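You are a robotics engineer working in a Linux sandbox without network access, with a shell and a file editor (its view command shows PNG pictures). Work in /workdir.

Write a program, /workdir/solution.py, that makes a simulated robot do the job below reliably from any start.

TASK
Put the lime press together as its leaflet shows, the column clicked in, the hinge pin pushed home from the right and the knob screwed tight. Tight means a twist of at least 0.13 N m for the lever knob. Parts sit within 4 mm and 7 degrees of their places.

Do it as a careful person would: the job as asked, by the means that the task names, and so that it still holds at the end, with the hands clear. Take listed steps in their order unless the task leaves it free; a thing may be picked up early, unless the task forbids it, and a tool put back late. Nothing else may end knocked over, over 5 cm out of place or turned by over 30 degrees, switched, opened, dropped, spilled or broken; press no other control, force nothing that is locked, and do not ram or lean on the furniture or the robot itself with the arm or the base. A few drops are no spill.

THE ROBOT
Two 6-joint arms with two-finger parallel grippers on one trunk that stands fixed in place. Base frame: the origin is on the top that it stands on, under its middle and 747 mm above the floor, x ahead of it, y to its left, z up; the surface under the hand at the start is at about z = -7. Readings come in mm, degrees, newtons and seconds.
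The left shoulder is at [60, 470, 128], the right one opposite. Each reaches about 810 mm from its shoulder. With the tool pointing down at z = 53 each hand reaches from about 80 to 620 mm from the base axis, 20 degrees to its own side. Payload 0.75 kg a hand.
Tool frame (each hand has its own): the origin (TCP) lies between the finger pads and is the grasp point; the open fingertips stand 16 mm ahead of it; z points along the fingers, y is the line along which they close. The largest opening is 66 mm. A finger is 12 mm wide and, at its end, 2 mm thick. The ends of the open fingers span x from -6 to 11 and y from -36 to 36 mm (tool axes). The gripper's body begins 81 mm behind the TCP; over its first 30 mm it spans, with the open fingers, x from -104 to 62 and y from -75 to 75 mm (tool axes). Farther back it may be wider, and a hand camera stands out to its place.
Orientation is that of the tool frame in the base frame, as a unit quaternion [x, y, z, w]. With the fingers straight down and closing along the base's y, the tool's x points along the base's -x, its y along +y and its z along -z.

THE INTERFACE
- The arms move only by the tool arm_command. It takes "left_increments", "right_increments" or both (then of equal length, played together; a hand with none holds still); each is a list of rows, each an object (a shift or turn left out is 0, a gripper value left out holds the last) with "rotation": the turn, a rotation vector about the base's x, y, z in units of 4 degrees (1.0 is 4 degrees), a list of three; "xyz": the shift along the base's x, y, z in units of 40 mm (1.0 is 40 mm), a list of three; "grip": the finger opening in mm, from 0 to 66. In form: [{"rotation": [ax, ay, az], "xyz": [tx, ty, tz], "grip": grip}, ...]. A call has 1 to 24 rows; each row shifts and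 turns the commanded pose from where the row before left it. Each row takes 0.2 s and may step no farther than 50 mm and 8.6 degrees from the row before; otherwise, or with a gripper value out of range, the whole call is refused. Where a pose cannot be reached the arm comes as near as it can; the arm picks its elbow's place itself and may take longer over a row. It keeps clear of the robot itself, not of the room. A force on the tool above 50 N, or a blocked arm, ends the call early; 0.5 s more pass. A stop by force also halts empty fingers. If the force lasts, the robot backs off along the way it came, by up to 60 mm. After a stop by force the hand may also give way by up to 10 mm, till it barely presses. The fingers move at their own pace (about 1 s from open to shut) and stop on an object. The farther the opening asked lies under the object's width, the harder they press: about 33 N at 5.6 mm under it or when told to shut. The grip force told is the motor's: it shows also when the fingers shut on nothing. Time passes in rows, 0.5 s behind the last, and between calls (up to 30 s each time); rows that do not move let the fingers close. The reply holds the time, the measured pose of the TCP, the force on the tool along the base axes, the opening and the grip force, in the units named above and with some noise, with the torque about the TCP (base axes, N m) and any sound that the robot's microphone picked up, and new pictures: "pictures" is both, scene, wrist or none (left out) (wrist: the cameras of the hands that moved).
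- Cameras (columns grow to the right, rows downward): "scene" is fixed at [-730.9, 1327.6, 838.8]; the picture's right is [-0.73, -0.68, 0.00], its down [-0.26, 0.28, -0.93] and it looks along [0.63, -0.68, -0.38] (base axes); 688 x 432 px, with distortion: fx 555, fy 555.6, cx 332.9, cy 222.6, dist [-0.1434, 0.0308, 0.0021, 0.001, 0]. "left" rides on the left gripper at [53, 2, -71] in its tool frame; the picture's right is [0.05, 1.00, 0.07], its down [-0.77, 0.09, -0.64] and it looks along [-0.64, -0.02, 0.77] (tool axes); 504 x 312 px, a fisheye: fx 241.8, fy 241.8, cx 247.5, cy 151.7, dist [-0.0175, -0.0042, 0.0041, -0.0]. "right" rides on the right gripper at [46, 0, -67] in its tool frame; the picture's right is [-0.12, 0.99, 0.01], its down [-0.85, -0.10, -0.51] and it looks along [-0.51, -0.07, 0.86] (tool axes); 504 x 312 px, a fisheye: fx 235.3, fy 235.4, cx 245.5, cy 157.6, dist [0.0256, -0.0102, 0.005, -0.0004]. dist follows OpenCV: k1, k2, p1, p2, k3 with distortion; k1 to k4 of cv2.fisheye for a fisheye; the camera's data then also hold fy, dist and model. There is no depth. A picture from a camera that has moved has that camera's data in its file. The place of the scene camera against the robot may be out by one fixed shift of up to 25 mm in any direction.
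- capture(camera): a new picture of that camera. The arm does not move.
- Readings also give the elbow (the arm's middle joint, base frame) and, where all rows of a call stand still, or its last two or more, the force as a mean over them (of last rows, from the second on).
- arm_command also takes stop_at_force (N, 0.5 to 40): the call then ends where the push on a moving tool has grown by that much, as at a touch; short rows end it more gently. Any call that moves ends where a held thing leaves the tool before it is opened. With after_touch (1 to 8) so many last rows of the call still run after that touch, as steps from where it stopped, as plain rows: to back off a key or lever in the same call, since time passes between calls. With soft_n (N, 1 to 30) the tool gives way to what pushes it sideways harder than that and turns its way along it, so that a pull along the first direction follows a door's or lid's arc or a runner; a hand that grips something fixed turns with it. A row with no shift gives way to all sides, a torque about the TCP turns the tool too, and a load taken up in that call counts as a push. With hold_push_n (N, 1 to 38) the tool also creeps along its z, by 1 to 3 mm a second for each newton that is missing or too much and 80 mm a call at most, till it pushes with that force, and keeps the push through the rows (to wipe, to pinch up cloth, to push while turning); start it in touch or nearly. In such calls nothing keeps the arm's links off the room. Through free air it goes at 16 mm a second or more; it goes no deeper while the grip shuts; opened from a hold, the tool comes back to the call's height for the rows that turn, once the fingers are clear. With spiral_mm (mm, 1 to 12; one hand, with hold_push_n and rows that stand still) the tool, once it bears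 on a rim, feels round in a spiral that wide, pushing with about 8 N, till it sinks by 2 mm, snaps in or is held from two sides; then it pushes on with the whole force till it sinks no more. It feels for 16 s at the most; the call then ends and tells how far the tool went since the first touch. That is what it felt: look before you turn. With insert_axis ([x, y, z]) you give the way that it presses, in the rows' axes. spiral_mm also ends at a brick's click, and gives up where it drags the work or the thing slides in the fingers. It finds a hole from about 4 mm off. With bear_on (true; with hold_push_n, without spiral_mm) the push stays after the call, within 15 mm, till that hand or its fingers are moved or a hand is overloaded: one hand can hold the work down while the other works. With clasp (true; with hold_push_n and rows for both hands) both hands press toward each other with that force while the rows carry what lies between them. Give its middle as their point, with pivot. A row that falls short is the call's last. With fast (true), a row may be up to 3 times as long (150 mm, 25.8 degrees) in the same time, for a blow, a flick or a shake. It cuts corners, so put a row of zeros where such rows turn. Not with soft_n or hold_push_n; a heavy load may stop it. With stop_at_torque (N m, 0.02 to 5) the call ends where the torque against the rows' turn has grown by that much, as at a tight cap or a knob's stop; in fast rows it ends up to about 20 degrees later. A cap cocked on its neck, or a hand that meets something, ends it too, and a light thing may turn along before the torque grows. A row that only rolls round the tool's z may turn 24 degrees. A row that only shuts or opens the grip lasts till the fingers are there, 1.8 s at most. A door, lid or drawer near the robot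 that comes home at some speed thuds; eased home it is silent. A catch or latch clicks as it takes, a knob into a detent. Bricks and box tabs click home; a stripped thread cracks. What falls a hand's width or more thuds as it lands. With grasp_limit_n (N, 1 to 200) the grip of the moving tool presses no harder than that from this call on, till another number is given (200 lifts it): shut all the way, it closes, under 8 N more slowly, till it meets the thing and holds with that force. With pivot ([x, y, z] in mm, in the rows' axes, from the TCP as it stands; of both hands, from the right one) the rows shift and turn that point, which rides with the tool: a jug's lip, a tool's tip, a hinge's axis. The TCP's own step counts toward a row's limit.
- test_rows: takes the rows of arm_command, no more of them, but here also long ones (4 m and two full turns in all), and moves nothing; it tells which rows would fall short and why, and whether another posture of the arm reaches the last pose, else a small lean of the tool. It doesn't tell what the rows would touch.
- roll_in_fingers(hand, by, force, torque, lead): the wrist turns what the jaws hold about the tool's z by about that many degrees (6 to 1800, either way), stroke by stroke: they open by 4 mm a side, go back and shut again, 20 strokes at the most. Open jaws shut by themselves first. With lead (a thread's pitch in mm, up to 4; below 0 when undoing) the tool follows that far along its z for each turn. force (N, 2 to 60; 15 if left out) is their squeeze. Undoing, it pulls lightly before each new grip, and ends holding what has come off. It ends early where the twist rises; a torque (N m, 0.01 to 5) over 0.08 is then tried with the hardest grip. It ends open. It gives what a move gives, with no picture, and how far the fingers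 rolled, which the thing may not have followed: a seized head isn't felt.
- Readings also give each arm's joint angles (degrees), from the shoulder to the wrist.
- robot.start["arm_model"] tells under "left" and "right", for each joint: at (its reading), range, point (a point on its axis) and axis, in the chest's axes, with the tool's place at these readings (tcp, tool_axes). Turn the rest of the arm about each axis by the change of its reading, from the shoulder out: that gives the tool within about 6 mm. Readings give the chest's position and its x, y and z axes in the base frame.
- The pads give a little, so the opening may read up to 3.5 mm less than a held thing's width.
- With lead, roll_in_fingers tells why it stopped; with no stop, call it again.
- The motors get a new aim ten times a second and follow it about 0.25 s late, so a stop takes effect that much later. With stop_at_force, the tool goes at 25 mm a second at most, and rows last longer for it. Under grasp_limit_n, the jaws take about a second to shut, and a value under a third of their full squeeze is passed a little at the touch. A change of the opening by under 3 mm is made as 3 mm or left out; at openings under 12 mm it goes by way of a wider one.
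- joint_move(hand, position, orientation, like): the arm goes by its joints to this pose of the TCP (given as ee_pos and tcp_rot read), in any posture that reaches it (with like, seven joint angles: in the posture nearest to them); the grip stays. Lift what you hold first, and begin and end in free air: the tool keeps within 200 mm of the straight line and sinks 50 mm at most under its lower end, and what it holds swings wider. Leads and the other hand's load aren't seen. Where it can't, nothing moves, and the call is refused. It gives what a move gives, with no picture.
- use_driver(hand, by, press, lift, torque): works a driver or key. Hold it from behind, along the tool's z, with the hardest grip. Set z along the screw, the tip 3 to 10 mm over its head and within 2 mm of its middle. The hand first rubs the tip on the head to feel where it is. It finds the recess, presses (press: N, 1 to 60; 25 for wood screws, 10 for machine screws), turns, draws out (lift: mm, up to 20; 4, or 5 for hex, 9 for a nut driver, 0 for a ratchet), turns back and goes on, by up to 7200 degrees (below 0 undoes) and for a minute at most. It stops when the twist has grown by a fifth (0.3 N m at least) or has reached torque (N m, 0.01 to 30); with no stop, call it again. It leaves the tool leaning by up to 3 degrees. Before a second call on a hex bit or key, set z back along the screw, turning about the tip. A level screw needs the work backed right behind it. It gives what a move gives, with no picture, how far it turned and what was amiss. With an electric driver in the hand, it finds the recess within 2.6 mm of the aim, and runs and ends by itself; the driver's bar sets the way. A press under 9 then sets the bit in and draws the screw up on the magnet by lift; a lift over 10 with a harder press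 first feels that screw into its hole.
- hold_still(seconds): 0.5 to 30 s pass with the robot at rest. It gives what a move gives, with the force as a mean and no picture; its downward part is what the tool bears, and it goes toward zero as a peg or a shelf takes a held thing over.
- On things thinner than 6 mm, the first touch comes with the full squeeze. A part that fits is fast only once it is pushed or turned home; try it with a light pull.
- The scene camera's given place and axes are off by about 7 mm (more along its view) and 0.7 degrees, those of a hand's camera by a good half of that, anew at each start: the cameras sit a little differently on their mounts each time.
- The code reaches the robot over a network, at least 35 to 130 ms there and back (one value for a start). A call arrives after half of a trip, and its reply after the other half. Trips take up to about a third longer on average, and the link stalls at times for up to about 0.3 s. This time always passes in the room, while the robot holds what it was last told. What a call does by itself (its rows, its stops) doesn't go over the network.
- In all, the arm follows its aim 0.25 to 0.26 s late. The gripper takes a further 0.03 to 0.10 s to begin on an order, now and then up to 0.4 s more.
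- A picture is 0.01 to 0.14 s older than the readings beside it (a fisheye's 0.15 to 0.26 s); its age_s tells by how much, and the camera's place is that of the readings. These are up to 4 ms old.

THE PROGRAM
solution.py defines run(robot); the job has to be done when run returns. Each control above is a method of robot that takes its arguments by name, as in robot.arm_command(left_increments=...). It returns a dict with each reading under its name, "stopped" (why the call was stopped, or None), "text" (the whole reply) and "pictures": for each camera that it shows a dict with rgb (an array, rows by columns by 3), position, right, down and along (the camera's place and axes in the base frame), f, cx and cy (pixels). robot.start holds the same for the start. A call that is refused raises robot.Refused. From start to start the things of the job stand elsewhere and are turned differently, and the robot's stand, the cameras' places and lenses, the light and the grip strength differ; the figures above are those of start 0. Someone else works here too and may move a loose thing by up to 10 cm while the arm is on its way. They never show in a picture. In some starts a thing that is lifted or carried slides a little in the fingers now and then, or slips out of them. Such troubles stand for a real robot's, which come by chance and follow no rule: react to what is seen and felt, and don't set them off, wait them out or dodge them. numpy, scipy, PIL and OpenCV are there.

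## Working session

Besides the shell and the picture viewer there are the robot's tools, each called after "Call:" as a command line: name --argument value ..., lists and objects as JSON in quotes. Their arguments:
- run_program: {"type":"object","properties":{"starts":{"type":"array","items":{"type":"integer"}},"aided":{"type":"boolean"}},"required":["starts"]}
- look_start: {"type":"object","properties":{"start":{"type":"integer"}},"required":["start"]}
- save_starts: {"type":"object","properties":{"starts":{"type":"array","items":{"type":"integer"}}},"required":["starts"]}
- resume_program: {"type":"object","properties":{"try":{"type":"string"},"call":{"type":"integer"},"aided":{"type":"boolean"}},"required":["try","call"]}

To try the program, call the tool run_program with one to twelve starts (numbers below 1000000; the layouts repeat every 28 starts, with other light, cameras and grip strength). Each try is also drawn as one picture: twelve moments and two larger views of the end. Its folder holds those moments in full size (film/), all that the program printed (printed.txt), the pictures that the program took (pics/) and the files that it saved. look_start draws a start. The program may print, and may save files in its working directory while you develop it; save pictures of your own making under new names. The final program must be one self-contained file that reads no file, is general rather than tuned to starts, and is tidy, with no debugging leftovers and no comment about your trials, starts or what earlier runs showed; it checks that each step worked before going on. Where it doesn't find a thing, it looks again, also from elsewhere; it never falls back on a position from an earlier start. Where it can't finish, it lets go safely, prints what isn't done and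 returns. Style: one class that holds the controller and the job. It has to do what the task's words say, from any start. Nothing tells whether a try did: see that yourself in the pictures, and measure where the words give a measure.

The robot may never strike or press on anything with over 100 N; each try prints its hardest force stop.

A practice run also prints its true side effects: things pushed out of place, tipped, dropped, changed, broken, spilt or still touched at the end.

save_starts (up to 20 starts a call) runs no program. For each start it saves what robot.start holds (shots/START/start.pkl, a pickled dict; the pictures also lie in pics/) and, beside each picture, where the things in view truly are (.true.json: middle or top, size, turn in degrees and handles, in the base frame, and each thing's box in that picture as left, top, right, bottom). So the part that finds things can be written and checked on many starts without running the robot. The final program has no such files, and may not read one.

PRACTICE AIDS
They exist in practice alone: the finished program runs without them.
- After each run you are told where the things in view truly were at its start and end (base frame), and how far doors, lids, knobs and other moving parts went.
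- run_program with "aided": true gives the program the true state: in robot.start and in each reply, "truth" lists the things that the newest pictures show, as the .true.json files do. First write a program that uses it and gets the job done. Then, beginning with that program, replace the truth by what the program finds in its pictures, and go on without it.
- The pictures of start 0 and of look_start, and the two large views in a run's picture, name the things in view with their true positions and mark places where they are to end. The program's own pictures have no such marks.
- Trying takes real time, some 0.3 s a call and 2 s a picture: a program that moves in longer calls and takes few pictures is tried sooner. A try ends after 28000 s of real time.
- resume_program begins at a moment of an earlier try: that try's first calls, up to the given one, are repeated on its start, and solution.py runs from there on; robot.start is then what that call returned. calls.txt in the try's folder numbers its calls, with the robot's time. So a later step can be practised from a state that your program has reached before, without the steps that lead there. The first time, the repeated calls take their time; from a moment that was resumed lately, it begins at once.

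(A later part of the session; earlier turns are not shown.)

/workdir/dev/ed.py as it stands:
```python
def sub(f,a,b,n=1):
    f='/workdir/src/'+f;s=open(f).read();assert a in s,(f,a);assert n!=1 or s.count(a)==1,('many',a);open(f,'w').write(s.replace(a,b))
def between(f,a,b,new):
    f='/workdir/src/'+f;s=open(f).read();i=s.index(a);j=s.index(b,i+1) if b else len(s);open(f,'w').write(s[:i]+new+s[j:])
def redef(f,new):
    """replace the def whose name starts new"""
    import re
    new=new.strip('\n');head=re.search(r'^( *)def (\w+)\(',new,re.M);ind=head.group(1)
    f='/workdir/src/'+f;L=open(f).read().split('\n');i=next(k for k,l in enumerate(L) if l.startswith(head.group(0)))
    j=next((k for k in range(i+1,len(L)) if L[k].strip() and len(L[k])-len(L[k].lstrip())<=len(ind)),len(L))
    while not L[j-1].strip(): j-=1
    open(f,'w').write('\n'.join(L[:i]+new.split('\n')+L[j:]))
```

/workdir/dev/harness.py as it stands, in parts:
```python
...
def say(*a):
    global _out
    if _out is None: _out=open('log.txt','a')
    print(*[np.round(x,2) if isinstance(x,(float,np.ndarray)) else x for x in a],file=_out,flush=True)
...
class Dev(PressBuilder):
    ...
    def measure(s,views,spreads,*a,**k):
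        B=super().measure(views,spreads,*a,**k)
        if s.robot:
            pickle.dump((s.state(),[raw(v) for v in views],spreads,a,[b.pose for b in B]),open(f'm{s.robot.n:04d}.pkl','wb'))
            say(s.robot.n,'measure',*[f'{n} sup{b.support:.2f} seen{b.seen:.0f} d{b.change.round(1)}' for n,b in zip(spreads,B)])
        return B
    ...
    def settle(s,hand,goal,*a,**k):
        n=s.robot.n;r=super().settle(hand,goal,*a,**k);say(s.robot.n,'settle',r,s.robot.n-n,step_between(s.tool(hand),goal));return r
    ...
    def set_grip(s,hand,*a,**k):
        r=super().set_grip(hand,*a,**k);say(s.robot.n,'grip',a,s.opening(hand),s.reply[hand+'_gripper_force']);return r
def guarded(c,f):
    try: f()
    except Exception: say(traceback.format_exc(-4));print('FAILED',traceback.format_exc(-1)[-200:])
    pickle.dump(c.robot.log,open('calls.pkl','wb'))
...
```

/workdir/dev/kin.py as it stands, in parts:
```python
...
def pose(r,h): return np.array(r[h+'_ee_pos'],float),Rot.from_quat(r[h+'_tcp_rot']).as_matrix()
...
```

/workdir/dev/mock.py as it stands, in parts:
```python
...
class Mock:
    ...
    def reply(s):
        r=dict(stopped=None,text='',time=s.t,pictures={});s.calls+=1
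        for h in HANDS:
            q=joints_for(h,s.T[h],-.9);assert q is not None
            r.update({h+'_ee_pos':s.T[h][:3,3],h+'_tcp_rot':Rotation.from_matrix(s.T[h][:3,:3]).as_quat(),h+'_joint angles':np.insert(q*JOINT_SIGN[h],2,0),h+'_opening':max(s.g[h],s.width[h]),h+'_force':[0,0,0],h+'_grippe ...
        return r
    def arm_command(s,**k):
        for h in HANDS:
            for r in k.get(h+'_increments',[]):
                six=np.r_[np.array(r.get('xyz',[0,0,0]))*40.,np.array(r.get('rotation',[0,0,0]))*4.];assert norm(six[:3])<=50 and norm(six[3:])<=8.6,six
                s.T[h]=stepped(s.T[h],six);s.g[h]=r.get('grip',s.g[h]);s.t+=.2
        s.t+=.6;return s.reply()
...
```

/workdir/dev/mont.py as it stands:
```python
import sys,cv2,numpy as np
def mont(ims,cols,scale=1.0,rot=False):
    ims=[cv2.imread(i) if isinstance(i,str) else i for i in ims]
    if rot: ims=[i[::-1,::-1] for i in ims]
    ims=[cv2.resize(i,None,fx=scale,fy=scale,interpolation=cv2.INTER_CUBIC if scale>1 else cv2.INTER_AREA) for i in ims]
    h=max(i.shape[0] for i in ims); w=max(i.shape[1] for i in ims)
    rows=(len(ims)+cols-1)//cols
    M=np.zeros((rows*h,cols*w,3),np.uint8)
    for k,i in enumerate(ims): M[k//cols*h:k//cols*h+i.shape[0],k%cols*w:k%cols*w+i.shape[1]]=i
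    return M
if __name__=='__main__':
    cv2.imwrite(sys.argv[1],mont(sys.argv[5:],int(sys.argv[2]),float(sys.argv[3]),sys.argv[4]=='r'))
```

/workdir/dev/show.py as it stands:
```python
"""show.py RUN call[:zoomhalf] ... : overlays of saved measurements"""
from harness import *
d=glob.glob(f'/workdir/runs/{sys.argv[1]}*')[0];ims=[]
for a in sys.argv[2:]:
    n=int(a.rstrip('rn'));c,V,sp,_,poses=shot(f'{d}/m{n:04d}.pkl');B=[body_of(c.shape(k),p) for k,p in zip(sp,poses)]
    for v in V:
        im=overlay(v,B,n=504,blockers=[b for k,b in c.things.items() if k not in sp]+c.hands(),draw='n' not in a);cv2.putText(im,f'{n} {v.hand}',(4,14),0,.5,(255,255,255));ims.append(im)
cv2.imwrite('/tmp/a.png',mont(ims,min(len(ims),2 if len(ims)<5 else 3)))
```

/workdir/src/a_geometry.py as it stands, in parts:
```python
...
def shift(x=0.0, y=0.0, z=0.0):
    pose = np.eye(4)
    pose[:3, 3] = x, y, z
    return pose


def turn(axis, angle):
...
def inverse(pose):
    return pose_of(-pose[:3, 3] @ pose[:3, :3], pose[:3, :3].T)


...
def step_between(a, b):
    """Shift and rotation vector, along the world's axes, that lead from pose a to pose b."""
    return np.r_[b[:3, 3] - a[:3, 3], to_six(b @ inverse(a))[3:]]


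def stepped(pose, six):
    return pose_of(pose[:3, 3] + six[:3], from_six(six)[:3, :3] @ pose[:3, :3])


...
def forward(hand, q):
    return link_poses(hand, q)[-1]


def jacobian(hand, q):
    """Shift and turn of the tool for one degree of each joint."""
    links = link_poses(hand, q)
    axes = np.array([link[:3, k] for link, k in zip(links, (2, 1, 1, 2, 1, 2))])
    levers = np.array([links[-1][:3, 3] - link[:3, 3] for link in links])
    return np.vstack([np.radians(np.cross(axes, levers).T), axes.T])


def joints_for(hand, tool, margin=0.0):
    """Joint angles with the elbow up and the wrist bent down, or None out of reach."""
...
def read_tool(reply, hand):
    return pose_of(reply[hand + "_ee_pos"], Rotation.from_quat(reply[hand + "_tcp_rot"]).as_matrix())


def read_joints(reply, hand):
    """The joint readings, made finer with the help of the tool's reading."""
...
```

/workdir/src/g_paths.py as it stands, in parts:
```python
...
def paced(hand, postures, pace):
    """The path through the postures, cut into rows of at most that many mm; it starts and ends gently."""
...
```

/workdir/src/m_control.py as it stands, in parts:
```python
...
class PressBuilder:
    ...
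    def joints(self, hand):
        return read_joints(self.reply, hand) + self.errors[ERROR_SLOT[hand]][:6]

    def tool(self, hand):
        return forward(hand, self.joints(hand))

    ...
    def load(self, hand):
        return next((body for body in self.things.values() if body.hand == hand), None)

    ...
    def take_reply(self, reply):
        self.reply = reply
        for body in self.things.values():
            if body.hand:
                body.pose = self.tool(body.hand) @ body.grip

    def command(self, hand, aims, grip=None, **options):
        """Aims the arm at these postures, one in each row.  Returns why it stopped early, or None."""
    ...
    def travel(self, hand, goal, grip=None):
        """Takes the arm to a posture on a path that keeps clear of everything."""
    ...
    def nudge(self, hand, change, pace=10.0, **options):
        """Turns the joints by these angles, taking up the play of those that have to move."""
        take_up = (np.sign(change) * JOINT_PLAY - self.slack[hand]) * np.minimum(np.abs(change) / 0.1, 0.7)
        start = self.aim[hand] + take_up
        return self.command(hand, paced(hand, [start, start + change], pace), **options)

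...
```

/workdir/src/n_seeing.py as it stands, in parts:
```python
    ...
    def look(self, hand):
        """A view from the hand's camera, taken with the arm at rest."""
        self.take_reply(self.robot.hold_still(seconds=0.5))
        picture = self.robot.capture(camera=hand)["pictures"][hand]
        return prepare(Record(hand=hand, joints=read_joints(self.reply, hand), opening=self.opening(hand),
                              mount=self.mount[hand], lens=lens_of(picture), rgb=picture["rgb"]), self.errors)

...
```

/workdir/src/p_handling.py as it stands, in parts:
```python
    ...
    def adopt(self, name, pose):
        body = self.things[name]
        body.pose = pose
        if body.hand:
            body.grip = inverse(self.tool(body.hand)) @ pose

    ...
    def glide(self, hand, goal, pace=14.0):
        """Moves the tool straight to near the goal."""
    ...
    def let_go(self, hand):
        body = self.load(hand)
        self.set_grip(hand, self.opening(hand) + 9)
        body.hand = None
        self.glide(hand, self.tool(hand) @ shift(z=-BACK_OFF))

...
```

Call:
run_program --starts '[11]' --aided true

```text
start 11: the program ran to its end; ended at 133 s after 70 calls; force stops 0; side effects: press base is still touched; picture: runs/012_start11/film.png
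truly, at the start (base frame, mm): lime press base middle [389.0, -45.0, 41.0], turned -79.0 degrees; steel juice cup middle [293.0, -190.0, 23.0], turned -162.0 degrees; funnel holder middle [457.0, -256.0, 11.0], turned 59.0 degrees; press funnel middle [196.0, 153.0, 17.0], turned 29.0 degrees; strainer cone middle [145.0, -266.0, 15.0], turned -95.0 degrees; return spring middle [306.0, -319.0, 20.0], turned 159.0 degrees; press head middle [375.0, -429.0, 14.0], turned 59.0 degrees; press lever middle [523.0, -79.0, 22.0], turned 1.0 degrees; hinge pin middle [439.0, 142.0, 17.0], turned 28.0 degrees; press column middle [487.0, 185.0, 91.0], turned 90.0 degrees; lever knob middle [220.0, -84.0, 12.0], turned 132.0 degrees; blue clay cup middle [441.0, 467.0, 25.0], turned -77.0 degrees; green clay cup middle [307.0, 441.0, 25.0], turned -119.0 degrees; yellow clay cup middle [257.0, 530.0, 25.0], turned -116.0 degrees; deck rest middle [422.0, 696.0, 4.0], turned -76.0 degrees; tasting carrier leaflet middle [649.0, 712.0, 139.0], turned -90.0 degrees
truly, at the end (base frame, mm): lime press base middle [299.0, -34.0, 41.0], turned -63.0 degrees; steel juice cup middle [293.0, -190.0, 23.0], turned -162.0 degrees; funnel holder middle [457.0, -256.0, 11.0], turned 59.0 degrees; press funnel middle [196.0, 153.0, 17.0], turned 29.0 degrees; strainer cone middle [145.0, -266.0, 15.0], turned -95.0 degrees; return spring middle [306.0, -319.0, 20.0], turned 159.0 degrees; press head middle [375.0, -429.0, 14.0], turned 59.0 degrees; press lever middle [523.0, -79.0, 22.0], turned 1.0 degrees; hinge pin middle [439.0, 142.0, 17.0], turned 28.0 degrees; press column middle [487.0, 185.0, 91.0], turned 90.0 degrees; lever knob middle [217.0, -85.0, 12.0], turned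 131.0 degrees; press parts rack middle [417.0, 145.0, 18.0], turned -90.0 degrees; green clay cup middle [307.0, 441.0, 25.0], turned -119.0 degrees; yellow clay cup middle [257.0, 530.0, 25.0], turned -116.0 degrees; blue clay cup middle [441.0, 467.0, 25.0], turned -77.0 degrees
FAILED    raise RuntimeError(f"the {hand} arm was stopped: {stopped}")
RuntimeError: the right arm was stopped: stopped in row 6 (right hand): the arm was blocked; the commanded pose is now the measured one
```

```bash
cd /workdir && cat $(ls -d runs/* | tail -1)/log.txt
```

```text
== saved survey call 54 t 84.0 cpu 33.24
namespace(pose=array([[ -0.5 ,   0.87,   0.  , 160.  ],
       [ -0.87,  -0.5 ,   0.  , -15.  ],
       [  0.  ,   0.  ,   1.  ,  -2.82],
       [  0.  ,   0.  ,   0.  ,   1.  ]]), blocking=[], cost=np.float64(25.647232598177517))
58 measure base sup0.64 seen208 d[ 0.6  0.   0.4 -0.1 -0.2 -0.1]
59 grip (np.float64(54.757851317248644),) 55.1 0.0
65 settle True 4 [ 0.16  0.57  0.02  0.28 -0.22 -0.11]
66 grip (0,) 41.9 32.7
69 measure base sup0.59 seen224 d[-0.1  0.1  2.3  3.  -0.8 -0.4]
70 STOPPED stopped in row 6 (right hand): the arm was blocked; the commanded pose is now the measured one
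Traceback (most recent call last):
  File "/workdir/dev/harness.py", line 48, in guarded
    try: f()
         ~^^
  File "solution.py", line 9, in job
    c.take('base',m);c.put_down('base',m.goal);c.save('base')
                     ~~~~~~~~~~^^^^^^^^^^^^^^^
  File "SRC", line 1509, in put_down
    self.travel(hand, joints_for(hand, shift(z=LIFT) @ tool))
    ~~~~~~~~~~~^^^^^^^^^^^^^^^^^^^^^^^^^^^^^^^^^^^^^^^^^^^^^^
  File "SRC", line 1177, in travel
    raise RuntimeError(f"the {hand} arm was stopped: {stopped}")
RuntimeError: the right arm was stopped: stopped in row 6 (right hand): the arm was blocked; the commanded pose is now the measured one
```

```bash
cd /workdir/dev && cat > calls.py <<'E'
from harness import *
d=glob.glob(f'/workdir/runs/{sys.argv[1]}*')[0];h=sys.argv[2]
for n,k,kw,r in pickle.load(open(d+'/calls.pkl','rb')):
    if int(sys.argv[3])<=n<=int(sys.argv[4]) and k!='capture':
        R=kw.get(h+'_increments',[]);print(n,k[:4],len(R),'cmd',40*np.sum([x['xyz'] for x in R],axis=0).round(3) if R else '','pos',r[h+'_ee_pos'],'q',read_joints(r,h),'F',r[h+'_force'],'o',r[h+'_opening'],r[h+'_gripper_force'],r['stopped'] or '')
E
python3 calls.py 012 right 56 70; python3 show.py 012 58 69; ls ../runs/012_start11/film; python3 mont.py /tmp/b.png 2 1 n /tmp/a.png $(ls ../runs/012_start11/film/11*)
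```

```text
56 arm_ 18 cmd [ 152.48  389.64 -236.6 ] pos [438.4, -46.4, 118.0] q [ 45.9   42.81  45.71   6.64  85.7  -57.48] F [-7.1, -7.6, -1.4] o 66.0 0.1 
57 hold 0 cmd  pos [438.4, -46.4, 118.1] q [ 45.9   42.8   45.71   6.64  85.71 -57.48] F [-7.1, -7.6, -1.6] o 66.0 0.1 
59 arm_ 4 cmd [0. 0. 0.] pos [438.9, -45.5, 118.6] q [ 45.98  42.91  45.41   6.5   85.69 -57.36] F [-8.0, -7.8, -3.0] o 55.1 0.0 
60 arm_ 2 cmd [ -3.12   9.04 -23.56] pos [436.0, -35.5, 99.9] q [ 46.49  43.8   47.5    7.7   81.98 -57.6 ] F [0.8, 1.2, 1.7] o 55.1 0.0 
61 arm_ 2 cmd [  1.92   0.72 -17.76] pos [437.9, -33.6, 81.8] q [ 46.45  45.29  48.19   7.81  80.21 -58.18] F [-1.8, -1.2, 1.4] o 55.1 0.1 
62 arm_ 1 cmd [-1.08  0.68 -3.28] pos [438.0, -33.5, 78.4] q [ 46.46  45.31  48.81   7.83  79.48 -58.28] F [2.0, 1.3, 1.9] o 55.1 0.1 
63 arm_ 1 cmd [-0.52  0.68  8.68] pos [436.5, -34.2, 70.2] q [ 46.48  45.35  50.3    7.95  78.27 -58.56] F [7.7, 8.7, -0.1] o 55.1 0.0 
64 arm_ 1 cmd [0.96 0.48 1.92] pos [436.5, -34.5, 76.3] q [ 46.5   45.31  49.18   7.81  79.59 -58.3 ] F [-4.8, -5.2, -2.1] o 55.1 0.0 
65 arm_ 1 cmd [ 0.52  0.72 -1.56] pos [437.0, -34.1, 77.2] q [ 46.5   45.32  49.     7.77  79.58 -58.29] F [-5.6, -5.4, -2.7] o 55.1 0.0 
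66 arm_ 4 cmd [0. 0. 0.] pos [437.1, -34.2, 77.3] q [ 46.54  45.3   49.     7.62  79.58 -58.27] F [-6.7, -6.9, -0.5] o 41.9 32.7 
67 arm_ 3 cmd [-0.96 -1.92 49.64] pos [435.5, -37.8, 109.7] q [ 46.61  45.68  41.96   6.92  87.76 -58.17] F [-11.2, -11.9, -20.5] o 42.2 33.0 
68 hold 0 cmd  pos [435.6, -37.8, 111.0] q [ 46.6   45.68  41.72   6.92  87.92 -58.17] F [-11.5, -12.6, -20.3] o 42.2 33.1 
70 arm_ 17 cmd [-281.2    26.    -11.24] pos [342.7, -7.2, 76.8] q [ 55.92  46.02  47.61   7.24  90.67 -64.48] F [-8.8, -12.4, -7.0] o 43.6 32.9 stopped in row 6 (right hand): the arm was blocked; the commanded pose is now the measured one
00_0s.png
01_13s.png
02_20s.png
03_34s.png
04_40s.png
05_50s.png
06_56s.png
07_68s.png
08_75s.png
09_115s.png
10_122s.png
11_133s.png
```

View /tmp/b.png

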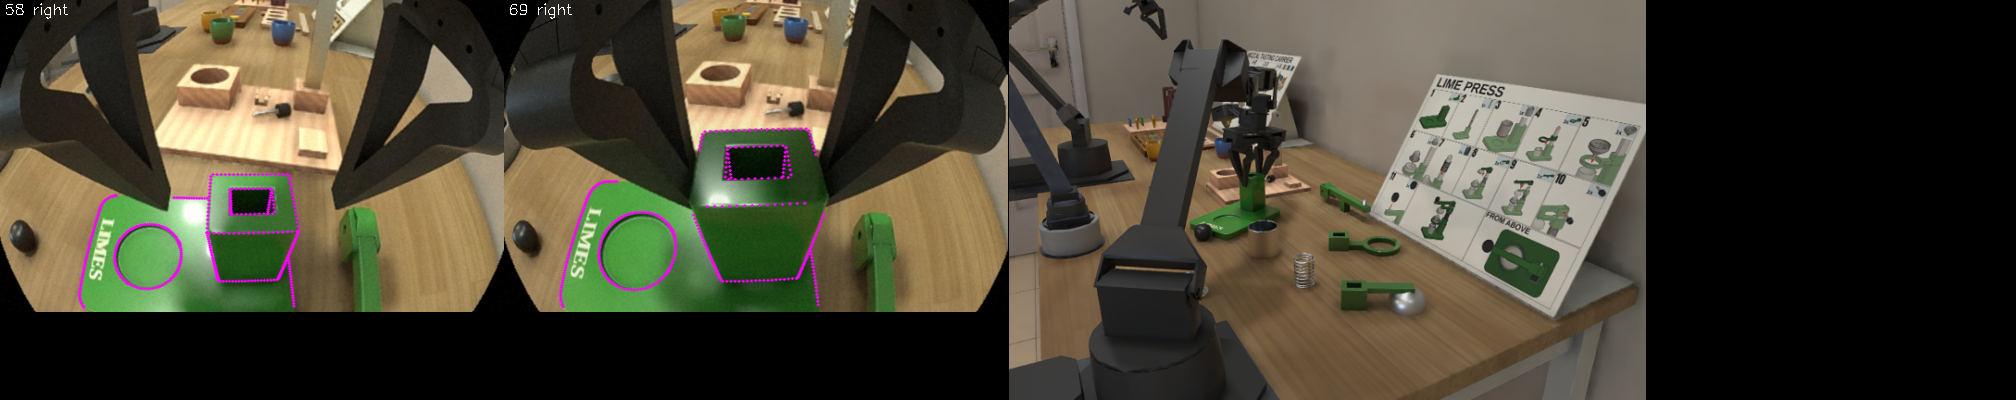

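```bash
cd /workdir/dev && cat > torq.py <<'E'
from harness import *
d=glob.glob(f'/workdir/runs/{sys.argv[1]}*')[0];h=sys.argv[2];k=int(d.split('start')[1])
T=read_tool(pickle.load(open(f'/workdir/shots/{k}/start.pkl','rb')),h);R=[]
for n,kind,kw,r in pickle.load(open(d+'/calls.pkl','rb')):
    for x in kw.get(h+'_increments',[]): T=stepped(T,np.r_[np.array(x['xyz'])*40,np.array(x['rotation'])*4])
    if kind!='capture' and not r['stopped'] and h+'_increments' in kw:
        q=read_joints(r,h);J=jacobian(h,q);tau=-(J[:3].T@r[h+'_force']*57.3/1000+J[3:].T@r[h+'_torque']);a=joints_for(h,T,-3);R.append((a-q,tau))
        if n>44: print(n,'q',q,'aim-q',a-q,'tau',tau)
R=np.array(R)
for j in range(6): p=np.polyfit(R[:,0,j],R[:,1,j],1);print(j,p,np.std(R[:,1,j]-np.polyval(p,R[:,0,j])).round(2))
print(r['text'])
E
python3 torq.py 012 right
```

```text
45 q [  40.46  -16.21  105.99  -20.59   59.32 -118.99] aim-q [-0.06 -0.63  1.21 -0.8  -2.05  0.42] tau [-0.2   0.9   0.71  0.01 -0.05 -0.01]
48 q [  70.38    4.02   72.01  -25.52   83.32 -119.42] aim-q [ 0.18 -1.21  1.03 -0.57 -1.38  0.5 ] tau [ 0.39 -0.6  -1.91 -0.32 -1.17 -0.01]
51 q [ 11.51 -33.5   97.25  -1.5   91.92  -1.8 ] aim-q [ 0.4  -0.38  0.45 -0.46  0.05  0.77] tau [-0.09  0.42  1.55 -0.03  0.91  0.02]
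52 q [ 10.3  -34.    97.61  -0.68  92.     0.08] aim-q [ 0.5  -0.54  0.56 -0.75  0.1   0.92] tau [-0.22  0.03  1.25 -0.13  0.98  0.  ]
56 q [ 45.9   42.81  45.71   6.64  85.7  -57.48] aim-q [ 0.53 -0.41 -0.25 -0.83 -0.82  0.42] tau [-0.13 -1.08 -2.6   0.1  -2.28 -0.02]
59 q [ 45.98  42.91  45.41   6.5   85.69 -57.36] aim-q [ 0.45 -0.51  0.05 -0.69 -0.8   0.3 ] tau [-0.45 -1.82 -3.07 -0.06 -2.29  0.  ]
60 q [ 46.49  43.8   47.5    7.7   81.98 -57.6 ] aim-q [ 0.37 -0.2   0.36 -0.63 -0.89 -0.07] tau [-0.13  0.87  0.7  -0.04  0.17  0.02]
61 q [ 46.45  45.29  48.19   7.81  80.21 -58.18] aim-q [ 0.3  -0.65  1.13 -0.65 -1.4  -0.02] tau [-0.36  0.53 -0.18 -0.09 -0.57  0.01]
62 q [ 46.46  45.31  48.81   7.83  79.48 -58.28] aim-q [ 0.43 -0.74  1.28 -0.65 -1.44  0.05] tau [0.35 1.01 0.92 0.05 0.3  0.  ]
63 q [ 46.48  45.35  50.3    7.95  78.27 -58.56] aim-q [ 0.49 -1.86  0.22 -0.78 -0.5   0.4 ] tau [ 0.1   0.54  2.52 -0.16  2.23 -0.04]
64 q [ 46.5   45.31  49.18   7.81  79.59 -58.3 ] aim-q [ 0.47 -0.97 -0.66 -0.79 -0.13  0.43] tau [-0.12 -1.42 -2.07 -0.01 -1.29  0.  ]
65 q [ 46.5   45.32  49.     7.77  79.58 -58.29] aim-q [ 0.48 -0.49 -1.09 -0.79  0.17  0.47] tau [-0.42 -1.76 -2.38 -0.04 -1.42  0.03]
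66 q [ 46.54  45.3   49.     7.62  79.58 -58.27] aim-q [ 0.45 -0.48 -1.09 -0.63  0.17  0.45] tau [-0.19 -0.12 -1.62  0.22 -1.26 -0.02]
67 q [ 46.61  45.68  41.96   6.92  87.76 -58.17] aim-q [ 0.38 -2.26 -0.89 -0.23 -0.76  1.06] tau [ -0.31 -11.38  -8.85   0.81  -2.93   0.04]
0 [-0.03 -0.11] 0.32
1 [2.69 1.02] 2.01
2 [ 1.98 -1.39] 1.9
3 [0.09 0.04] 0.22
4 [ 0.32 -0.25] 1.24
5 [-0.02  0.01] 0.02
time: 132.8
left_ee_pos: [281.1, 421.7, 353.9]
left_tcp_rot: [0.115, 0.973, -0.005, 0.198]
left_force: [-0.8, -0.5, -0.1]
left_torque: [0.0, -0.13, 0.05]
left_opening: 66.0
left_gripper_force: 0.2
left_joint angles: [14.3, -34.6, 0.0, 99.1, -2.3, 92.8, 0.1]
left_elbow: [-57.9, 500.0, 409.0]
right_ee_pos: [342.7, -7.2, 76.8]
right_tcp_rot: [0.864, -0.497, -0.066, 0.032]
right_force: [-8.8, -12.4, -7.0]
right_torque: [0.36, -0.44, 0.01]
right_opening: 43.6
right_gripper_force: 32.9
right_joint angles: [55.9, 46.0, 0.0, 47.6, 7.2, 90.7, -64.5]
right_elbow: [203.9, -257.0, 293.0]
right joints allow a turn about the tool's z of: [230.0, -110.0]
chest position: [0.1, -0.2, 128.2]
chest axes: [[1.0, 0.0, 0.0], [0.0, 1.0, 0.0], [0.0, 0.0, 1.0]]
stops so far: 1
stopped in row 6 (right hand): the arm was blocked; the commanded pose is now the measured one
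```

```bash
cd /workdir && cat > solution.py <<'E'
import sys; sys.path.insert(0,'/workdir/dev')
from harness import *
def run(robot):
    c=Dev(robot,'/workdir/runs/012_start11/state_survey.pkl');h='right'
    def job():
        c.travel(h,np.array([46,38,46,6,86,-57.]))
        for j in (1,2,4,0,3):
            q0=c.joints(h);a0=c.aim[h].copy();say('joint',j)
            for d in [.3]*6+[-.3]*11+[.3]*5:
                c.command(h,[c.aim[h]+d*np.eye(6)[j]]);say(round((c.aim[h]-a0)[j],1),c.joints(h)-q0,c.reply[h+'_force'])
    guarded(c,job)
E
```

```text
(no output)
```

Call:
resume_program --try "012_start11" --call 54

```text
start 11: the program ran to its end; ended at 173 s after 111 calls; force stops 0; side effects: none; picture: runs/013_start11/film.png
truly, at the start (base frame, mm): lime press base middle [389.0, -45.0, 41.0], turned -79.0 degrees; steel juice cup middle [293.0, -190.0, 23.0], turned -162.0 degrees; funnel holder middle [457.0, -256.0, 11.0], turned 59.0 degrees; press funnel middle [196.0, 153.0, 17.0], turned 29.0 degrees; strainer cone middle [145.0, -266.0, 15.0], turned -95.0 degrees; return spring middle [306.0, -319.0, 20.0], turned 159.0 degrees; press head middle [375.0, -429.0, 14.0], turned 59.0 degrees; press lever middle [523.0, -79.0, 22.0], turned 1.0 degrees; hinge pin middle [439.0, 142.0, 17.0], turned 28.0 degrees; press column middle [487.0, 185.0, 91.0], turned 90.0 degrees; lever knob middle [220.0, -84.0, 12.0], turned 132.0 degrees; blue clay cup middle [441.0, 467.0, 25.0], turned -77.0 degrees; green clay cup middle [307.0, 441.0, 25.0], turned -119.0 degrees; yellow clay cup middle [257.0, 530.0, 25.0], turned -116.0 degrees; deck rest middle [422.0, 696.0, 4.0], turned -76.0 degrees; tasting carrier leaflet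 middle [649.0, 712.0, 139.0], turned -90.0 degrees
truly, at the end (base frame, mm): lime press base middle [389.0, -45.0, 41.0], turned -79.0 degrees; steel juice cup middle [293.0, -190.0, 23.0], turned -162.0 degrees; funnel holder middle [457.0, -256.0, 11.0], turned 59.0 degrees; press funnel middle [196.0, 153.0, 17.0], turned 29.0 degrees; strainer cone middle [145.0, -266.0, 15.0], turned -95.0 degrees; return spring middle [306.0, -319.0, 20.0], turned 159.0 degrees; press head middle [375.0, -429.0, 14.0], turned 59.0 degrees; press lever middle [523.0, -79.0, 22.0], turned 1.0 degrees; hinge pin middle [439.0, 142.0, 17.0], turned 28.0 degrees; press column middle [487.0, 185.0, 91.0], turned 90.0 degrees; lever knob middle [220.0, -84.0, 12.0], turned 132.0 degrees; press parts rack middle [417.0, 145.0, 18.0], turned -90.0 degrees; green clay cup middle [307.0, 441.0, 25.0], turned -119.0 degrees; yellow clay cup middle [257.0, 530.0, 25.0], turned -116.0 degrees; blue clay cup middle [441.0, 467.0, 25.0], turned -77.0 degrees; lime press leaflet middle [654.0, -353.0, 139.0], turned -90.0 degrees
```

```bash
cd /workdir && cat $(ls -d runs/* | tail -1)/log.txt | sed 's/  */ /g' | head -70
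```

```text
joint 1
0.3 [ 0.01 0.19 0.24 0.03 0.18 -0.18] [-7.0, -7.5, -3.6]
0.6 [ 0.02 0.26 0.33 -0.01 -0.03 -0.22] [2.3, 2.4, 2.7]
0.9 [ 0.02 0.29 0.6 0.03 -0.22 -0.19] [-4.0, -4.7, -1.0]
1.2 [ 0.01 0.51 0.53 0.02 -0.19 -0.2 ] [-1.8, -3.1, 0.7]
1.5 [-0.02 0.9 0.57 0.04 -0.22 -0.21] [-2.3, -1.5, 0.2]
1.8 [ 0. 1.36 0.6 0.02 -0.26 -0.24] [2.0, 1.9, 2.7]
1.5 [-0.01 1.34 0.59 0.02 -0.05 -0.18] [-6.8, -7.4, -3.2]
1.2 [ 0.13 1.32 0.59 -0.09 -0.11 -0.13] [3.4, 3.4, 1.2]
0.9 [ 0.2 1.35 0.78 -0.15 -0.54 0.01] [6.2, 6.9, 1.7]
0.6 [ 0.24 1.32 0.99 -0.19 -0.44 0.03] [-1.5, -1.2, -2.0]
0.3 [ 0.23 1.32 1. -0.15 -0.33 0.03] [4.8, 5.0, 0.1]
0.0 [ 0.25 0.93 0.98 -0.18 -0.44 -0. ] [8.3, 9.7, 2.5]
-0.3 [ 0.25 0.89 0.78 -0.15 -0. -0.01] [4.6, 5.3, -0.8]
-0.6 [ 0.24 0.54 0.78 -0.13 -0.12 -0.01] [6.6, 7.2, 0.1]
-0.9 [ 0.22 0.38 0.58 -0.17 0.04 -0.02] [4.6, 5.4, -0.7]
-1.2 [ 0.24 0.03 0.63 -0.15 0.01 0.02] [5.4, 5.1, -0.4]
-1.5 [ 0.26 -0.22 0.61 -0.18 -0.05 -0.01] [4.4, 5.6, -0.2]
-1.2 [ 0.26 -0.22 0.59 -0.18 -0.06 -0.01] [3.9, 3.1, -1.0]
-0.9 [ 0.23 -0.25 0.62 -0.17 -0.33 -0.02] [6.1, 5.8, 0.8]
-0.6 [ 0.23 -0.26 0.59 -0.29 -0.14 -0.02] [-5.0, -3.7, -1.6]
-0.3 [ 0.26 -0.26 0.59 -0.15 -0.13 -0. ] [-4.1, -5.2, -2.6]
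0.0 [ 0.26 -0.24 0.55 -0.13 -0.29 -0.01] [-1.2, -3.1, 0.5]
joint 2
0.3 [-0.01 0.06 0.15 0.04 -0.12 -0. ] [3.3, 3.6, 3.4]
0.6 [-0. 0.03 1.02 0.06 -0.42 0.02] [4.4, 4.9, 2.3]
0.9 [-0.03 0.07 1.15 0.15 -0.32 0.01] [2.6, 2.8, 1.2]
1.2 [-0.01 0.07 1.05 0.13 0.37 -0. ] [-7.1, -7.3, -2.7]
1.5 [ 0. 0.15 1.04 0.13 0.28 -0. ] [2.7, 2.4, 2.5]
1.8 [0.01 0.16 1.27 0.12 0.58 0. ] [-6.0, -5.7, -2.2]
1.5 [0.02 0.17 1.32 0.02 0.26 0. ] [1.7, -0.4, 0.6]
1.2 [0.03 0.17 1.32 0.02 0.27 0. ] [-4.4, -5.3, -1.6]
0.9 [-0. 0.18 0.98 0.04 -0.03 -0.01] [0.0, -0.1, 1.3]
0.6 [0.01 0.15 0.85 0.05 0.07 0. ] [-5.8, -6.3, -3.7]
0.3 [-0. 0.34 -0.37 -0.05 0.67 -0.01] [0.4, 0.2, 0.5]
0.0 [ 0.04 0.3 -0.58 0.04 0.54 0.03] [-8.1, -7.3, -3.7]
-0.3 [ 0.02 0.32 -0.64 -0.02 0.55 0.03] [-6.4, -6.6, -2.7]
-0.6 [-0. 0.56 -1.79 0.05 0.87 -0.03] [0.4, 1.9, 1.0]
-0.9 [ 0.03 0.58 -1.66 0.03 0.56 0. ] [3.4, 2.8, 1.7]
-1.2 [ 0. 0.55 -2.07 0.07 0.88 0.01] [-5.7, -6.9, -2.9]
-1.5 [ 0.05 0.56 -1.57 -0.06 -0.05 -0. ] [6.9, 7.0, 2.5]
-1.2 [ 0.03 0.56 -1.57 0.15 -0.04 -0. ] [2.7, 3.1, 0.8]
-0.9 [ 0.04 0.6 -1.23 -0.03 0.07 0.03] [5.9, 5.8, 3.1]
-0.6 [ 0.05 0.59 -0.35 0.12 -0.25 0.01] [3.6, 4.2, 1.6]
-0.3 [ 0.04 0.59 -0.36 0.04 0.06 0.01] [-2.9, -4.0, -3.9]
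0.0 [ 0.02 0.59 -0.43 0.08 0.18 0.01] [3.8, 3.1, 1.4]
joint 4
0.3 [-0. -0. 0.12 0.04 0.23 -0.03] [0.7, 0.0, -0.2]
0.6 [ 0. -0.01 0.18 0.04 0.36 -0.03] [4.0, 5.8, 2.3]
0.9 [ 0.01 -0. 0.17 0.07 0.69 -0.02] [0.6, 1.6, -0.3]
1.2 [ 0.02 0.02 0.29 -0.14 0.86 0.02] [1.6, 1.2, -0.2]
1.5 [ 0. 0. 0.28 -0.08 1.39 0.03] [1.0, 1.8, -0.9]
1.8 [ 0. 0. 0.28 -0.08 1.39 0.03] [4.3, 6.2, 2.2]
1.5 [ 0.01 0. 0.28 -0.08 1.49 -0.04] [-4.0, -3.6, -3.3]
1.2 [ 0.02 0. 0.38 -0.11 0.98 -0.01] [6.0, 5.5, 3.2]
0.9 [ 0.02 0.01 0.38 -0.11 0.97 -0.01] [-4.3, -3.9, -2.4]
0.6 [ 0.02 0.02 0.35 -0.11 0.96 -0.01] [-0.3, -1.4, -1.1]
0.3 [ 0. 0.02 0.18 -0.13 0.19 -0.03] [5.2, 5.1, 2.6]
0.0 [-0. 0.02 0.16 -0.13 0.18 -0.03] [-5.2, -5.1, -3.1]
-0.3 [ 0.01 -0. 0.21 -0.15 -0.1 -0. ] [0.5, 1.2, 0.9]
-0.6 [-0. -0.02 0.08 -0.1 -0.2 -0. ] [-1.1, -1.5, -0.9]
-0.9 [ 0.01 -0.01 0.07 -0.13 -0.43 -0.01] [-3.9, -3.7, -1.8]
-1.2 [ 0. -0.01 0.06 -0.11 -0.95 -0.01] [3.9, 2.4, 1.6]
-1.5 [-0.01 0.02 0.29 -0.1 -1.61 -0.01] [5.3, 5.6, 2.6]
-1.2 [ 0.01 -0.02 0.58 0.07 -1.71 -0. ] [4.3, 3.8, 0.3]
-0.9 [ 0.01 -0. 0.58 -0.18 -1.11 -0.03] [-1.7, -2.5, -2.1]
-0.6 [-0.01 -0. 0.42 -0.04 -0.67 -0.02] [-4.1, -4.8, -2.0]
-0.3 [-0. -0.01 0.43 -0.04 -0.66 -0.02] [0.7, 2.2, -0.3]
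0.0 [-0.01 0. -0.1 0.05 0.3 -0.03] [-3.7, -3.6, -1.9]
joint 0
```

```bash
cd /workdir/dev && cat > quant.py <<'E'
from harness import *
h='right';T=read_tool(pickle.load(open(f'/workdir/shots/11/start.pkl','rb')),h);R=[]
L=[x for x in pickle.load(open('../runs/012_start11/calls.pkl','rb')) if x[0]<=54]+pickle.load(open('../runs/013_start11/calls.pkl','rb'))
for n,kind,kw,r in L:
    for x in kw.get(h+'_increments',[]): T=stepped(T,np.r_[np.array(x['xyz'])*40,np.array(x['rotation'])*4])
    if n>55: R.append(np.r_[T[:3,3],Rotation.from_matrix(T[:3,:3]).as_quat(),step_between(T,read_tool(r,h)),r[h+'_force'],read_joints(r,h)-joints_for(h,T),joints_for(h,T),r['time']])
R=np.array(R);print('mean',R[:,7:22].mean(0),'\nstd',R[:,7:22].std(0));print(np.diff(R[:,-1])[:20])
Y=R[:,7:22]-R[:,7:22].mean(0)
for name,cols,ps in(('pos',range(3),np.arange(.3,3,.01)),('quat',range(3,7),np.arange(.001,.02,.0001)),('joint',range(22,28),np.arange(.05,1.5,.005))):
    best=[]
    for p in ps:
        A=np.c_[np.sin(2*np.pi*R[:,cols]/p),np.cos(2*np.pi*R[:,cols]/p)];D=np.diff(A,axis=0);E=np.diff(Y,axis=0);res=E-D@np.linalg.lstsq(D,E,rcond=None)[0];best.append((np.mean(res.var(0)/E.var(0)),p))
    print(name,np.round(sorted(best)[:3],4).tolist())
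print(R[44:66,7:16])
E
python3 quant.py; tail -46 ../runs/013_start11/log.txt | sed 's/  */ /g' | head -24
```

```text
mean [-0.54 -0.6  -9.73 -0.71  1.6   0.13  0.51  0.49 -0.21 -0.26  1.26 -0.53  0.72  0.92 -0.29] 
std [0.83 0.91 3.98 0.35 0.3  0.16 4.15 4.43 2.08 0.1  0.34 0.33 0.14 0.29 0.11]
[0.7 0.8 0.8 0.7 0.8 0.8 0.7 0.8 0.7 0.8 0.8 0.8 0.8 0.8 0.7 0.8 0.7 0.8 0.7 0.8]
pos [[0.8637, 1.27], [0.8644, 1.26], [0.8669, 1.25]]
quat [[0.846, 0.005], [0.8464, 0.0051], [0.848, 0.0049]]
joint [[0.7772, 0.715], [0.7775, 0.71], [0.7776, 0.72]]
[[ -0.31   0.14  -9.12  -0.51   1.49   0.12   0.7    0.    -0.2 ]
 [  0.     0.48  -9.22  -0.39   1.36   0.09   4.     5.8    2.3 ]
 [ -0.09   0.63  -9.22  -0.46   1.52   0.08   0.6    1.6   -0.3 ]
 [  0.32   0.27 -10.13  -0.57   1.28  -0.06   1.6    1.2   -0.2 ]
 [ -0.17  -0.29  -9.95  -0.67   1.6   -0.06   1.     1.8   -0.9 ]
 [  0.54   0.46  -9.77  -0.45   1.4   -0.09   4.3    6.2    2.2 ]
 [ -0.47  -0.49 -10.05  -0.83   1.57   0.09  -4.    -3.6   -3.3 ]
 [ -0.18  -0.13 -10.53  -0.68   1.5    0.04   6.     5.5    3.2 ]
 [ -0.89  -0.87 -10.82  -0.9    1.7    0.08  -4.3   -3.9   -2.4 ]
 [ -1.4   -1.52 -10.92  -1.12   1.9    0.11  -0.3   -1.4   -1.1 ]
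 [  0.19  -0.16  -9.72  -0.67   1.47   0.11   5.2    5.1    2.6 ]
 [ -0.42  -0.8   -9.83  -0.89   1.67   0.14  -5.2   -5.1   -3.1 ]
 [ -0.73  -1.04  -9.94  -0.9    1.58   0.09   0.5    1.2    0.9 ]
 [ -0.93  -1.18  -9.06  -0.87   1.73   0.13  -1.1   -1.5   -0.9 ]
 [ -1.04  -1.31  -9.28  -0.97   1.71   0.14  -3.9   -3.7   -1.8 ]
 [ -0.55  -0.75  -9.11  -0.73   1.57   0.16   3.9    2.4    1.6 ]
 [ -0.06  -0.38 -10.54  -0.67   1.57   0.12   5.3    5.6    2.6 ]
 [ -0.35   0.55 -11.51  -0.47   1.53   0.1    4.3    3.8    0.3 ]
 [ -0.34  -0.81 -11.88  -0.95   1.55   0.13  -1.7   -2.5   -2.1 ]
 [ -0.63  -0.68 -10.96  -0.77   1.67   0.12  -4.1   -4.8   -2.  ]
 [ -0.03   0.06 -10.74  -0.55   1.46   0.09   0.7    2.2   -0.3 ]
 [ -0.62  -0.3   -8.13  -0.64   1.62   0.15  -3.7   -3.6   -1.9 ]]
joint 0
0.3 [ 0.24 0.03 -0.01 -0.06 -0.03 -0. ] [1.7, 1.1, 1.3]
0.6 [ 0.62 -0. 0.01 -0.18 -0. 0.02] [-2.3, -2.9, -1.2]
0.9 [ 0.72 -0.01 -0.01 0.03 -0.01 -0.07] [-0.3, -0.4, -0.8]
1.2 [ 1.02 0. -0.02 0.02 -0.02 -0.08] [1.0, 2.0, 0.6]
1.5 [ 1.48 0. -0.01 -0.07 -0.02 0.03] [1.4, 2.0, 0.2]
1.8 [ 1.82 0.02 -0.03 -0.17 -0.11 0.12] [3.5, 2.6, 1.9]
1.5 [ 1.8 0.05 0.1 -0.18 -0.19 0.11] [5.2, 6.7, 2.5]
1.2 [ 1.28 0. 0.19 -0. -0.22 -0.12] [0.0, -0.1, 0.4]
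0.9 [ 0.99 0.01 0.1 0.03 -0.12 -0.25] [-5.1, -5.2, -1.9]
0.6 [ 0.89 0.01 0.11 -0.09 -0.11 -0.2 ] [-2.1, -1.9, -1.7]
0.3 [ 0.42 0. -0.19 0.01 -0.01 -0.28] [-1.2, -0.2, -0.4]
0.0 [ 0.18 -0. 0.38 -0.02 -0.62 -0.26] [5.7, 5.3, 2.2]
-0.3 [-0.33 -0. 0.36 0.09 -0.63 -0.3 ] [-0.9, -0.7, -1.0]
-0.6 [-0.32 -0.04 0.24 -0.19 -0.05 -0.01] [-5.1, -6.2, -2.6]
-0.9 [-0.64 -0.02 0.05 -0.17 0.14 -0.06] [-6.8, -6.6, -3.7]
-1.2 [-0.87 -0.04 0.04 -0.21 0.14 -0.08] [-1.6, -2.0, 0.1]
-1.5 [-1.25 -0.03 0.05 -0.05 0.15 -0.07] [1.0, 0.9, -1.1]
-1.2 [-1.25 -0.02 0.04 -0.1 0.17 -0.07] [4.8, 4.4, 0.9]
-0.9 [-0.9 0.01 0.09 -0.19 0.1 0.22] [1.8, 1.1, -0.2]
-0.6 [-0.65 -0.01 0.6 -0.18 -0.6 0.2 ] [6.3, 7.0, 3.1]
-0.3 [-0.47 -0.01 0.66 0.02 -0.36 0.15] [-1.6, -2.5, -1.7]
0.0 [-0.03 0.01 0.6 0.01 -0.4 0.22] [3.9, 4.0, 0.8]
joint 3
```

```bash
cd /workdir
cat > solution.py <<'E'
import sys; sys.path.insert(0,'/workdir/dev')
from harness import *
def run(robot):
    c=Dev(robot,'/workdir/runs/012_start11/state_survey.pkl');h='right'
    def job():
        c.travel(h,np.array([46,38,46,6,86,-57.]))
        for tag,hh,n,kw in(('1row',h,1,{}),('4rows',h,4,{}),('soft',h,1,dict(soft_n=25)),('stop',h,1,dict(stop_at_force=30)),('other','left',1,{})):
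            F=[]
            for i in range(10): c.command(hh,[c.aim[hh]]*n,**kw);F.append(np.r_[c.reply[h+'_force'][1],c.tool(h)[:3,3],c.reply['time']])
            F=np.array(F);say(tag,F[:,0],F[:,1:4].std(0),np.diff(F[:,4]).mean())
        b=c.things['base'];tool=b.pose@shift(z=45)@turn('z',-90)@turn('y',-10)@DOWN@shift(*-PAD)
        c.travel(h,joints_for(h,tool@shift(z=-70)));c.glide(h,tool@shift(z=-20));c.glide(h,tool);c.settle(h,tool,(1.5,4,1.5));c.set_grip(h,0)
        b.hand=h;c.adopt('base',b.pose);p0=b.pose.copy();mid=shift(50)
        W=[shift(-10*i,0)@p0 for i in range(1,6)];W+=[shift(0,-10*i)@W[-1] for i in range(1,4)];W+=[W[-1]@mid@turn('z',6*i)@inverse(mid) for i in range(1,7)];W+=W[-1:]*2
        for w in W:
            t=w@inverse(b.grip);c.nudge(h,joints_for(h,t)-c.joints(h));say(step_between(c.tool(h),t),'lead',step_between(read_tool(c.reply,h),forward(h,c.aim[h])),c.reply[h+'_force'])
        c.command(h,paced(h,[c.aim[h],read_joints(c.reply,h)-JOINT_SAG],15));c.let_go(h)
        c.measure([c.look(h)],{'base':(3,3,1,1,1,3)},(6,3,1.5))
    guarded(c,job)
E
```

```text
(no output)
```

Call:
resume_program --try "012_start11" --call 54

```text
start 11: the program ran to its end; ended at 158 s after 76 calls; force stops 0; side effects: the hand isn't clear of press base; picture: runs/014_start11/film.png
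truly, at the start (base frame, mm): lime press base middle [389.0, -45.0, 41.0], turned -79.0 degrees; steel juice cup middle [293.0, -190.0, 23.0], turned -162.0 degrees; funnel holder middle [457.0, -256.0, 11.0], turned 59.0 degrees; press funnel middle [196.0, 153.0, 17.0], turned 29.0 degrees; strainer cone middle [145.0, -266.0, 15.0], turned -95.0 degrees; return spring middle [306.0, -319.0, 20.0], turned 159.0 degrees; press head middle [375.0, -429.0, 14.0], turned 59.0 degrees; press lever middle [523.0, -79.0, 22.0], turned 1.0 degrees; hinge pin middle [439.0, 142.0, 17.0], turned 28.0 degrees; press column middle [487.0, 185.0, 91.0], turned 90.0 degrees; lever knob middle [220.0, -84.0, 12.0], turned 132.0 degrees; blue clay cup middle [441.0, 467.0, 25.0], turned -77.0 degrees; green clay cup middle [307.0, 441.0, 25.0], turned -119.0 degrees; yellow clay cup middle [257.0, 530.0, 25.0], turned -116.0 degrees; deck rest middle [422.0, 696.0, 4.0], turned -76.0 degrees; tasting carrier leaflet middle [649.0, 712.0, 139.0], turned -90.0 degrees
truly, at the end (base frame, mm): lime press base middle [340.0, -75.0, 41.0], turned -44.0 degrees; steel juice cup middle [293.0, -190.0, 23.0], turned -162.0 degrees; funnel holder middle [457.0, -256.0, 11.0], turned 59.0 degrees; press funnel middle [196.0, 153.0, 17.0], turned 29.0 degrees; strainer cone middle [145.0, -266.0, 15.0], turned -95.0 degrees; return spring middle [306.0, -319.0, 20.0], turned 159.0 degrees; press head middle [375.0, -429.0, 14.0], turned 59.0 degrees; press lever middle [523.0, -79.0, 22.0], turned 1.0 degrees; hinge pin middle [439.0, 142.0, 17.0], turned 28.0 degrees; press column middle [487.0, 185.0, 91.0], turned 90.0 degrees; lever knob middle [220.0, -84.0, 12.0], turned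 132.0 degrees; press parts rack middle [417.0, 145.0, 18.0], turned -90.0 degrees; green clay cup middle [307.0, 441.0, 25.0], turned -119.0 degrees; yellow clay cup middle [257.0, 530.0, 25.0], turned -116.0 degrees; blue clay cup middle [441.0, 467.0, 25.0], turned -77.0 degrees; lime press leaflet middle [654.0, -353.0, 139.0], turned -90.0 degrees
```

```bash
cd /workdir && cat > dev/lg <<'E'
#!/bin/bash
d=$(ls -d /workdir/runs/${1}* | tail -1); sed 's/  */ /g;s/\[ /[/g;s/np.float64//g' $d/log.txt
E
chmod +x dev/lg; dev/lg
```

```text
1row [-7.3 -7.6 -7.6 -7.4 -7. -8. -7.6 -6.7 -6.9 -7.2] [0. 0. 0.] 0.76
4rows [-7.8 -6.7 -7.8 -7. -8.4 -7.8 -7.2 -7.5 -6.3 -6.9] [0.01 0.04 0.02] 1.36
soft [-7.3 -7.2 -7.3 -7.5 -7.4 -7.2 -7.6 -7. -7.8 -7.9] [0. 0. 0.] 0.76
stop [-6.7 -8.2 -6.4 -6.9 -7.5 -7.7 -7.4 -7.1 -7.6 -6.9] [0. 0. 0.] 0.77
other [-6.8 -6.7 -7.8 -6.3 -6.9 -7.4 -7.1 -7.5 -7.3 -7.1] [0. 0. 0.] 0.76
108 settle True 0 [0.29 -0.72 -1.32 -0.25 0.19 0.27]
109 grip (0,) 41.9 33.2
[-5.87 3.51 0.09 -0.07 -0.28 1.04] lead [-4.88 6.24 16.97 1.53 -0.81 1.4 ] [13.4, 11.5, 0.9]
[-6.79 7.39 0.61 0.25 0. 1.54] lead [-11.84 13.29 17.33 1.83 -0.83 2.93] [13.6, 9.1, 1.4]
[-6.57 5.28 0.96 0.4 0.25 0.38] lead [-19.39 18.75 18.25 2.41 -0.29 3.28] [11.9, 5.3, 0.7]
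[4.85 -2.33 1.48 0.13 0.09 -1.74] lead [-14.82 15.71 19.55 2.52 -0.11 1.54] [11.1, 6.7, -0.1]
[1.83 -0.45 1.74 0.26 -0.36 -0.16] lead [-12.67 14.75 21.13 2.8 -0.52 1.39] [10.7, 6.9, -1.6]
[7.92 -6.54 1.55 -0.29 -0.34 0.19] lead [-2.86 7.32 22.5 2.54 -0.94 1.56] [11.7, 10.8, -3.2]
[11.17 -9.46 1.65 -0.12 -0.56 -0.85] lead [9.16 -2.4 23.73 2.31 -1.68 0.69] [8.3, 12.4, -4.7]
[8.41 -4.19 1.98 0.31 -0.43 -0.92] lead [17.35 -6.88 25.43 2.52 -2.18 -0.24] [5.4, 11.4, -5.7]
[-3.47 9.81 0.8 0.56 -0.29 1.39] lead [13.52 3.74 20.8 2.65 -1.83 1.13] [-7.5, -7.6, -10.8]
[-4.3 4.66 -0.25 0.19 0.11 0.17] lead [7.99 9.13 20.79 2.97 -1.64 1.52] [-8.3, -8.5, -10.6]
[-1.8 -1.56 -0.28 -0.16 0.25 -0.04] lead [5.99 7.67 20.53 2.81 -1.27 1.5 ] [-7.0, -7.7, -9.8]
[2.99 -2.93 -0.25 -0.2 0.11 0.57] lead [8.87 4.74 20.12 2.79 -1.17 2.1 ] [-6.9, -6.9, -10.7]
[1.27 -0.61 -0.06 -0.07 -0.31 -0.39] lead [10.03 4.01 20.07 2.73 -1.49 1.69] [-8.2, -6.4, -10.7]
[-0.46 0.43 -0.5 -0.09 -0.01 0.43] lead [9.92 3.95 19.37 2.47 -1.61 2.21] [-9.4, -7.8, -9.3]
[-0.48 0. -0.56 0.08 0.09 -0.07] lead [9.45 3.99 18.86 2.5 -1.51 2.13] [-8.1, -8.1, -4.0]
[-0.57 -0.05 -0.53 0.1 0.07 -0.24] lead [7.83 3.83 20.4 3.1 -1.48 1.79] [4.3, 6.6, -0.6]
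127 grip (50.9,) 50.8 0.0
130 measure base sup0.62 seen228 d[-0.1 2.5 3.5 0.2 0.7 0.1]
```

```bash
cd /workdir && cat > solution.py <<'E'
import sys; sys.path.insert(0,'/workdir/dev')
from harness import *
def run(robot):
    c=Dev(robot,'/workdir/runs/012_start11/state_survey.pkl');h='right'
    def job():
        c.travel(h,np.array([46,38,46,6,86,-57.]))
        def series(tag,steps,rows=1,**kw):
            F=[]
            for d in steps:
                c.take_reply(c.robot.arm_command(right_increments=[dict(xyz=(np.array(d)/40/rows).tolist(),rotation=[0,0,0])]*rows,**kw));F.append(np.r_[sum(c.reply[h+'_force'][:2])/2,c.tool(h)[:3,3],c.joints(h)])
            F=np.array(F);say(tag,F[:,0].round(),'\n   sd',F[:,1:].std(0))
        for e in(.002,.02,.1,.3): series(f'alt{e}',[(e,0,0),(-e,0,0)]*5)
        series('rampx',[(.1,0,0)]*24);series('back',[(-.1,0,0)]*24)
        series('alt4rows',[(.3,0,0),(-.3,0,0)]*5,4);series('altsoft',[(.3,0,0),(-.3,0,0)]*5,soft_n=25);series('altstop',[(.3,0,0),(-.3,0,0)]*5,stop_at_force=38)
    guarded(c,job)
E
```

```text
(no output)
```

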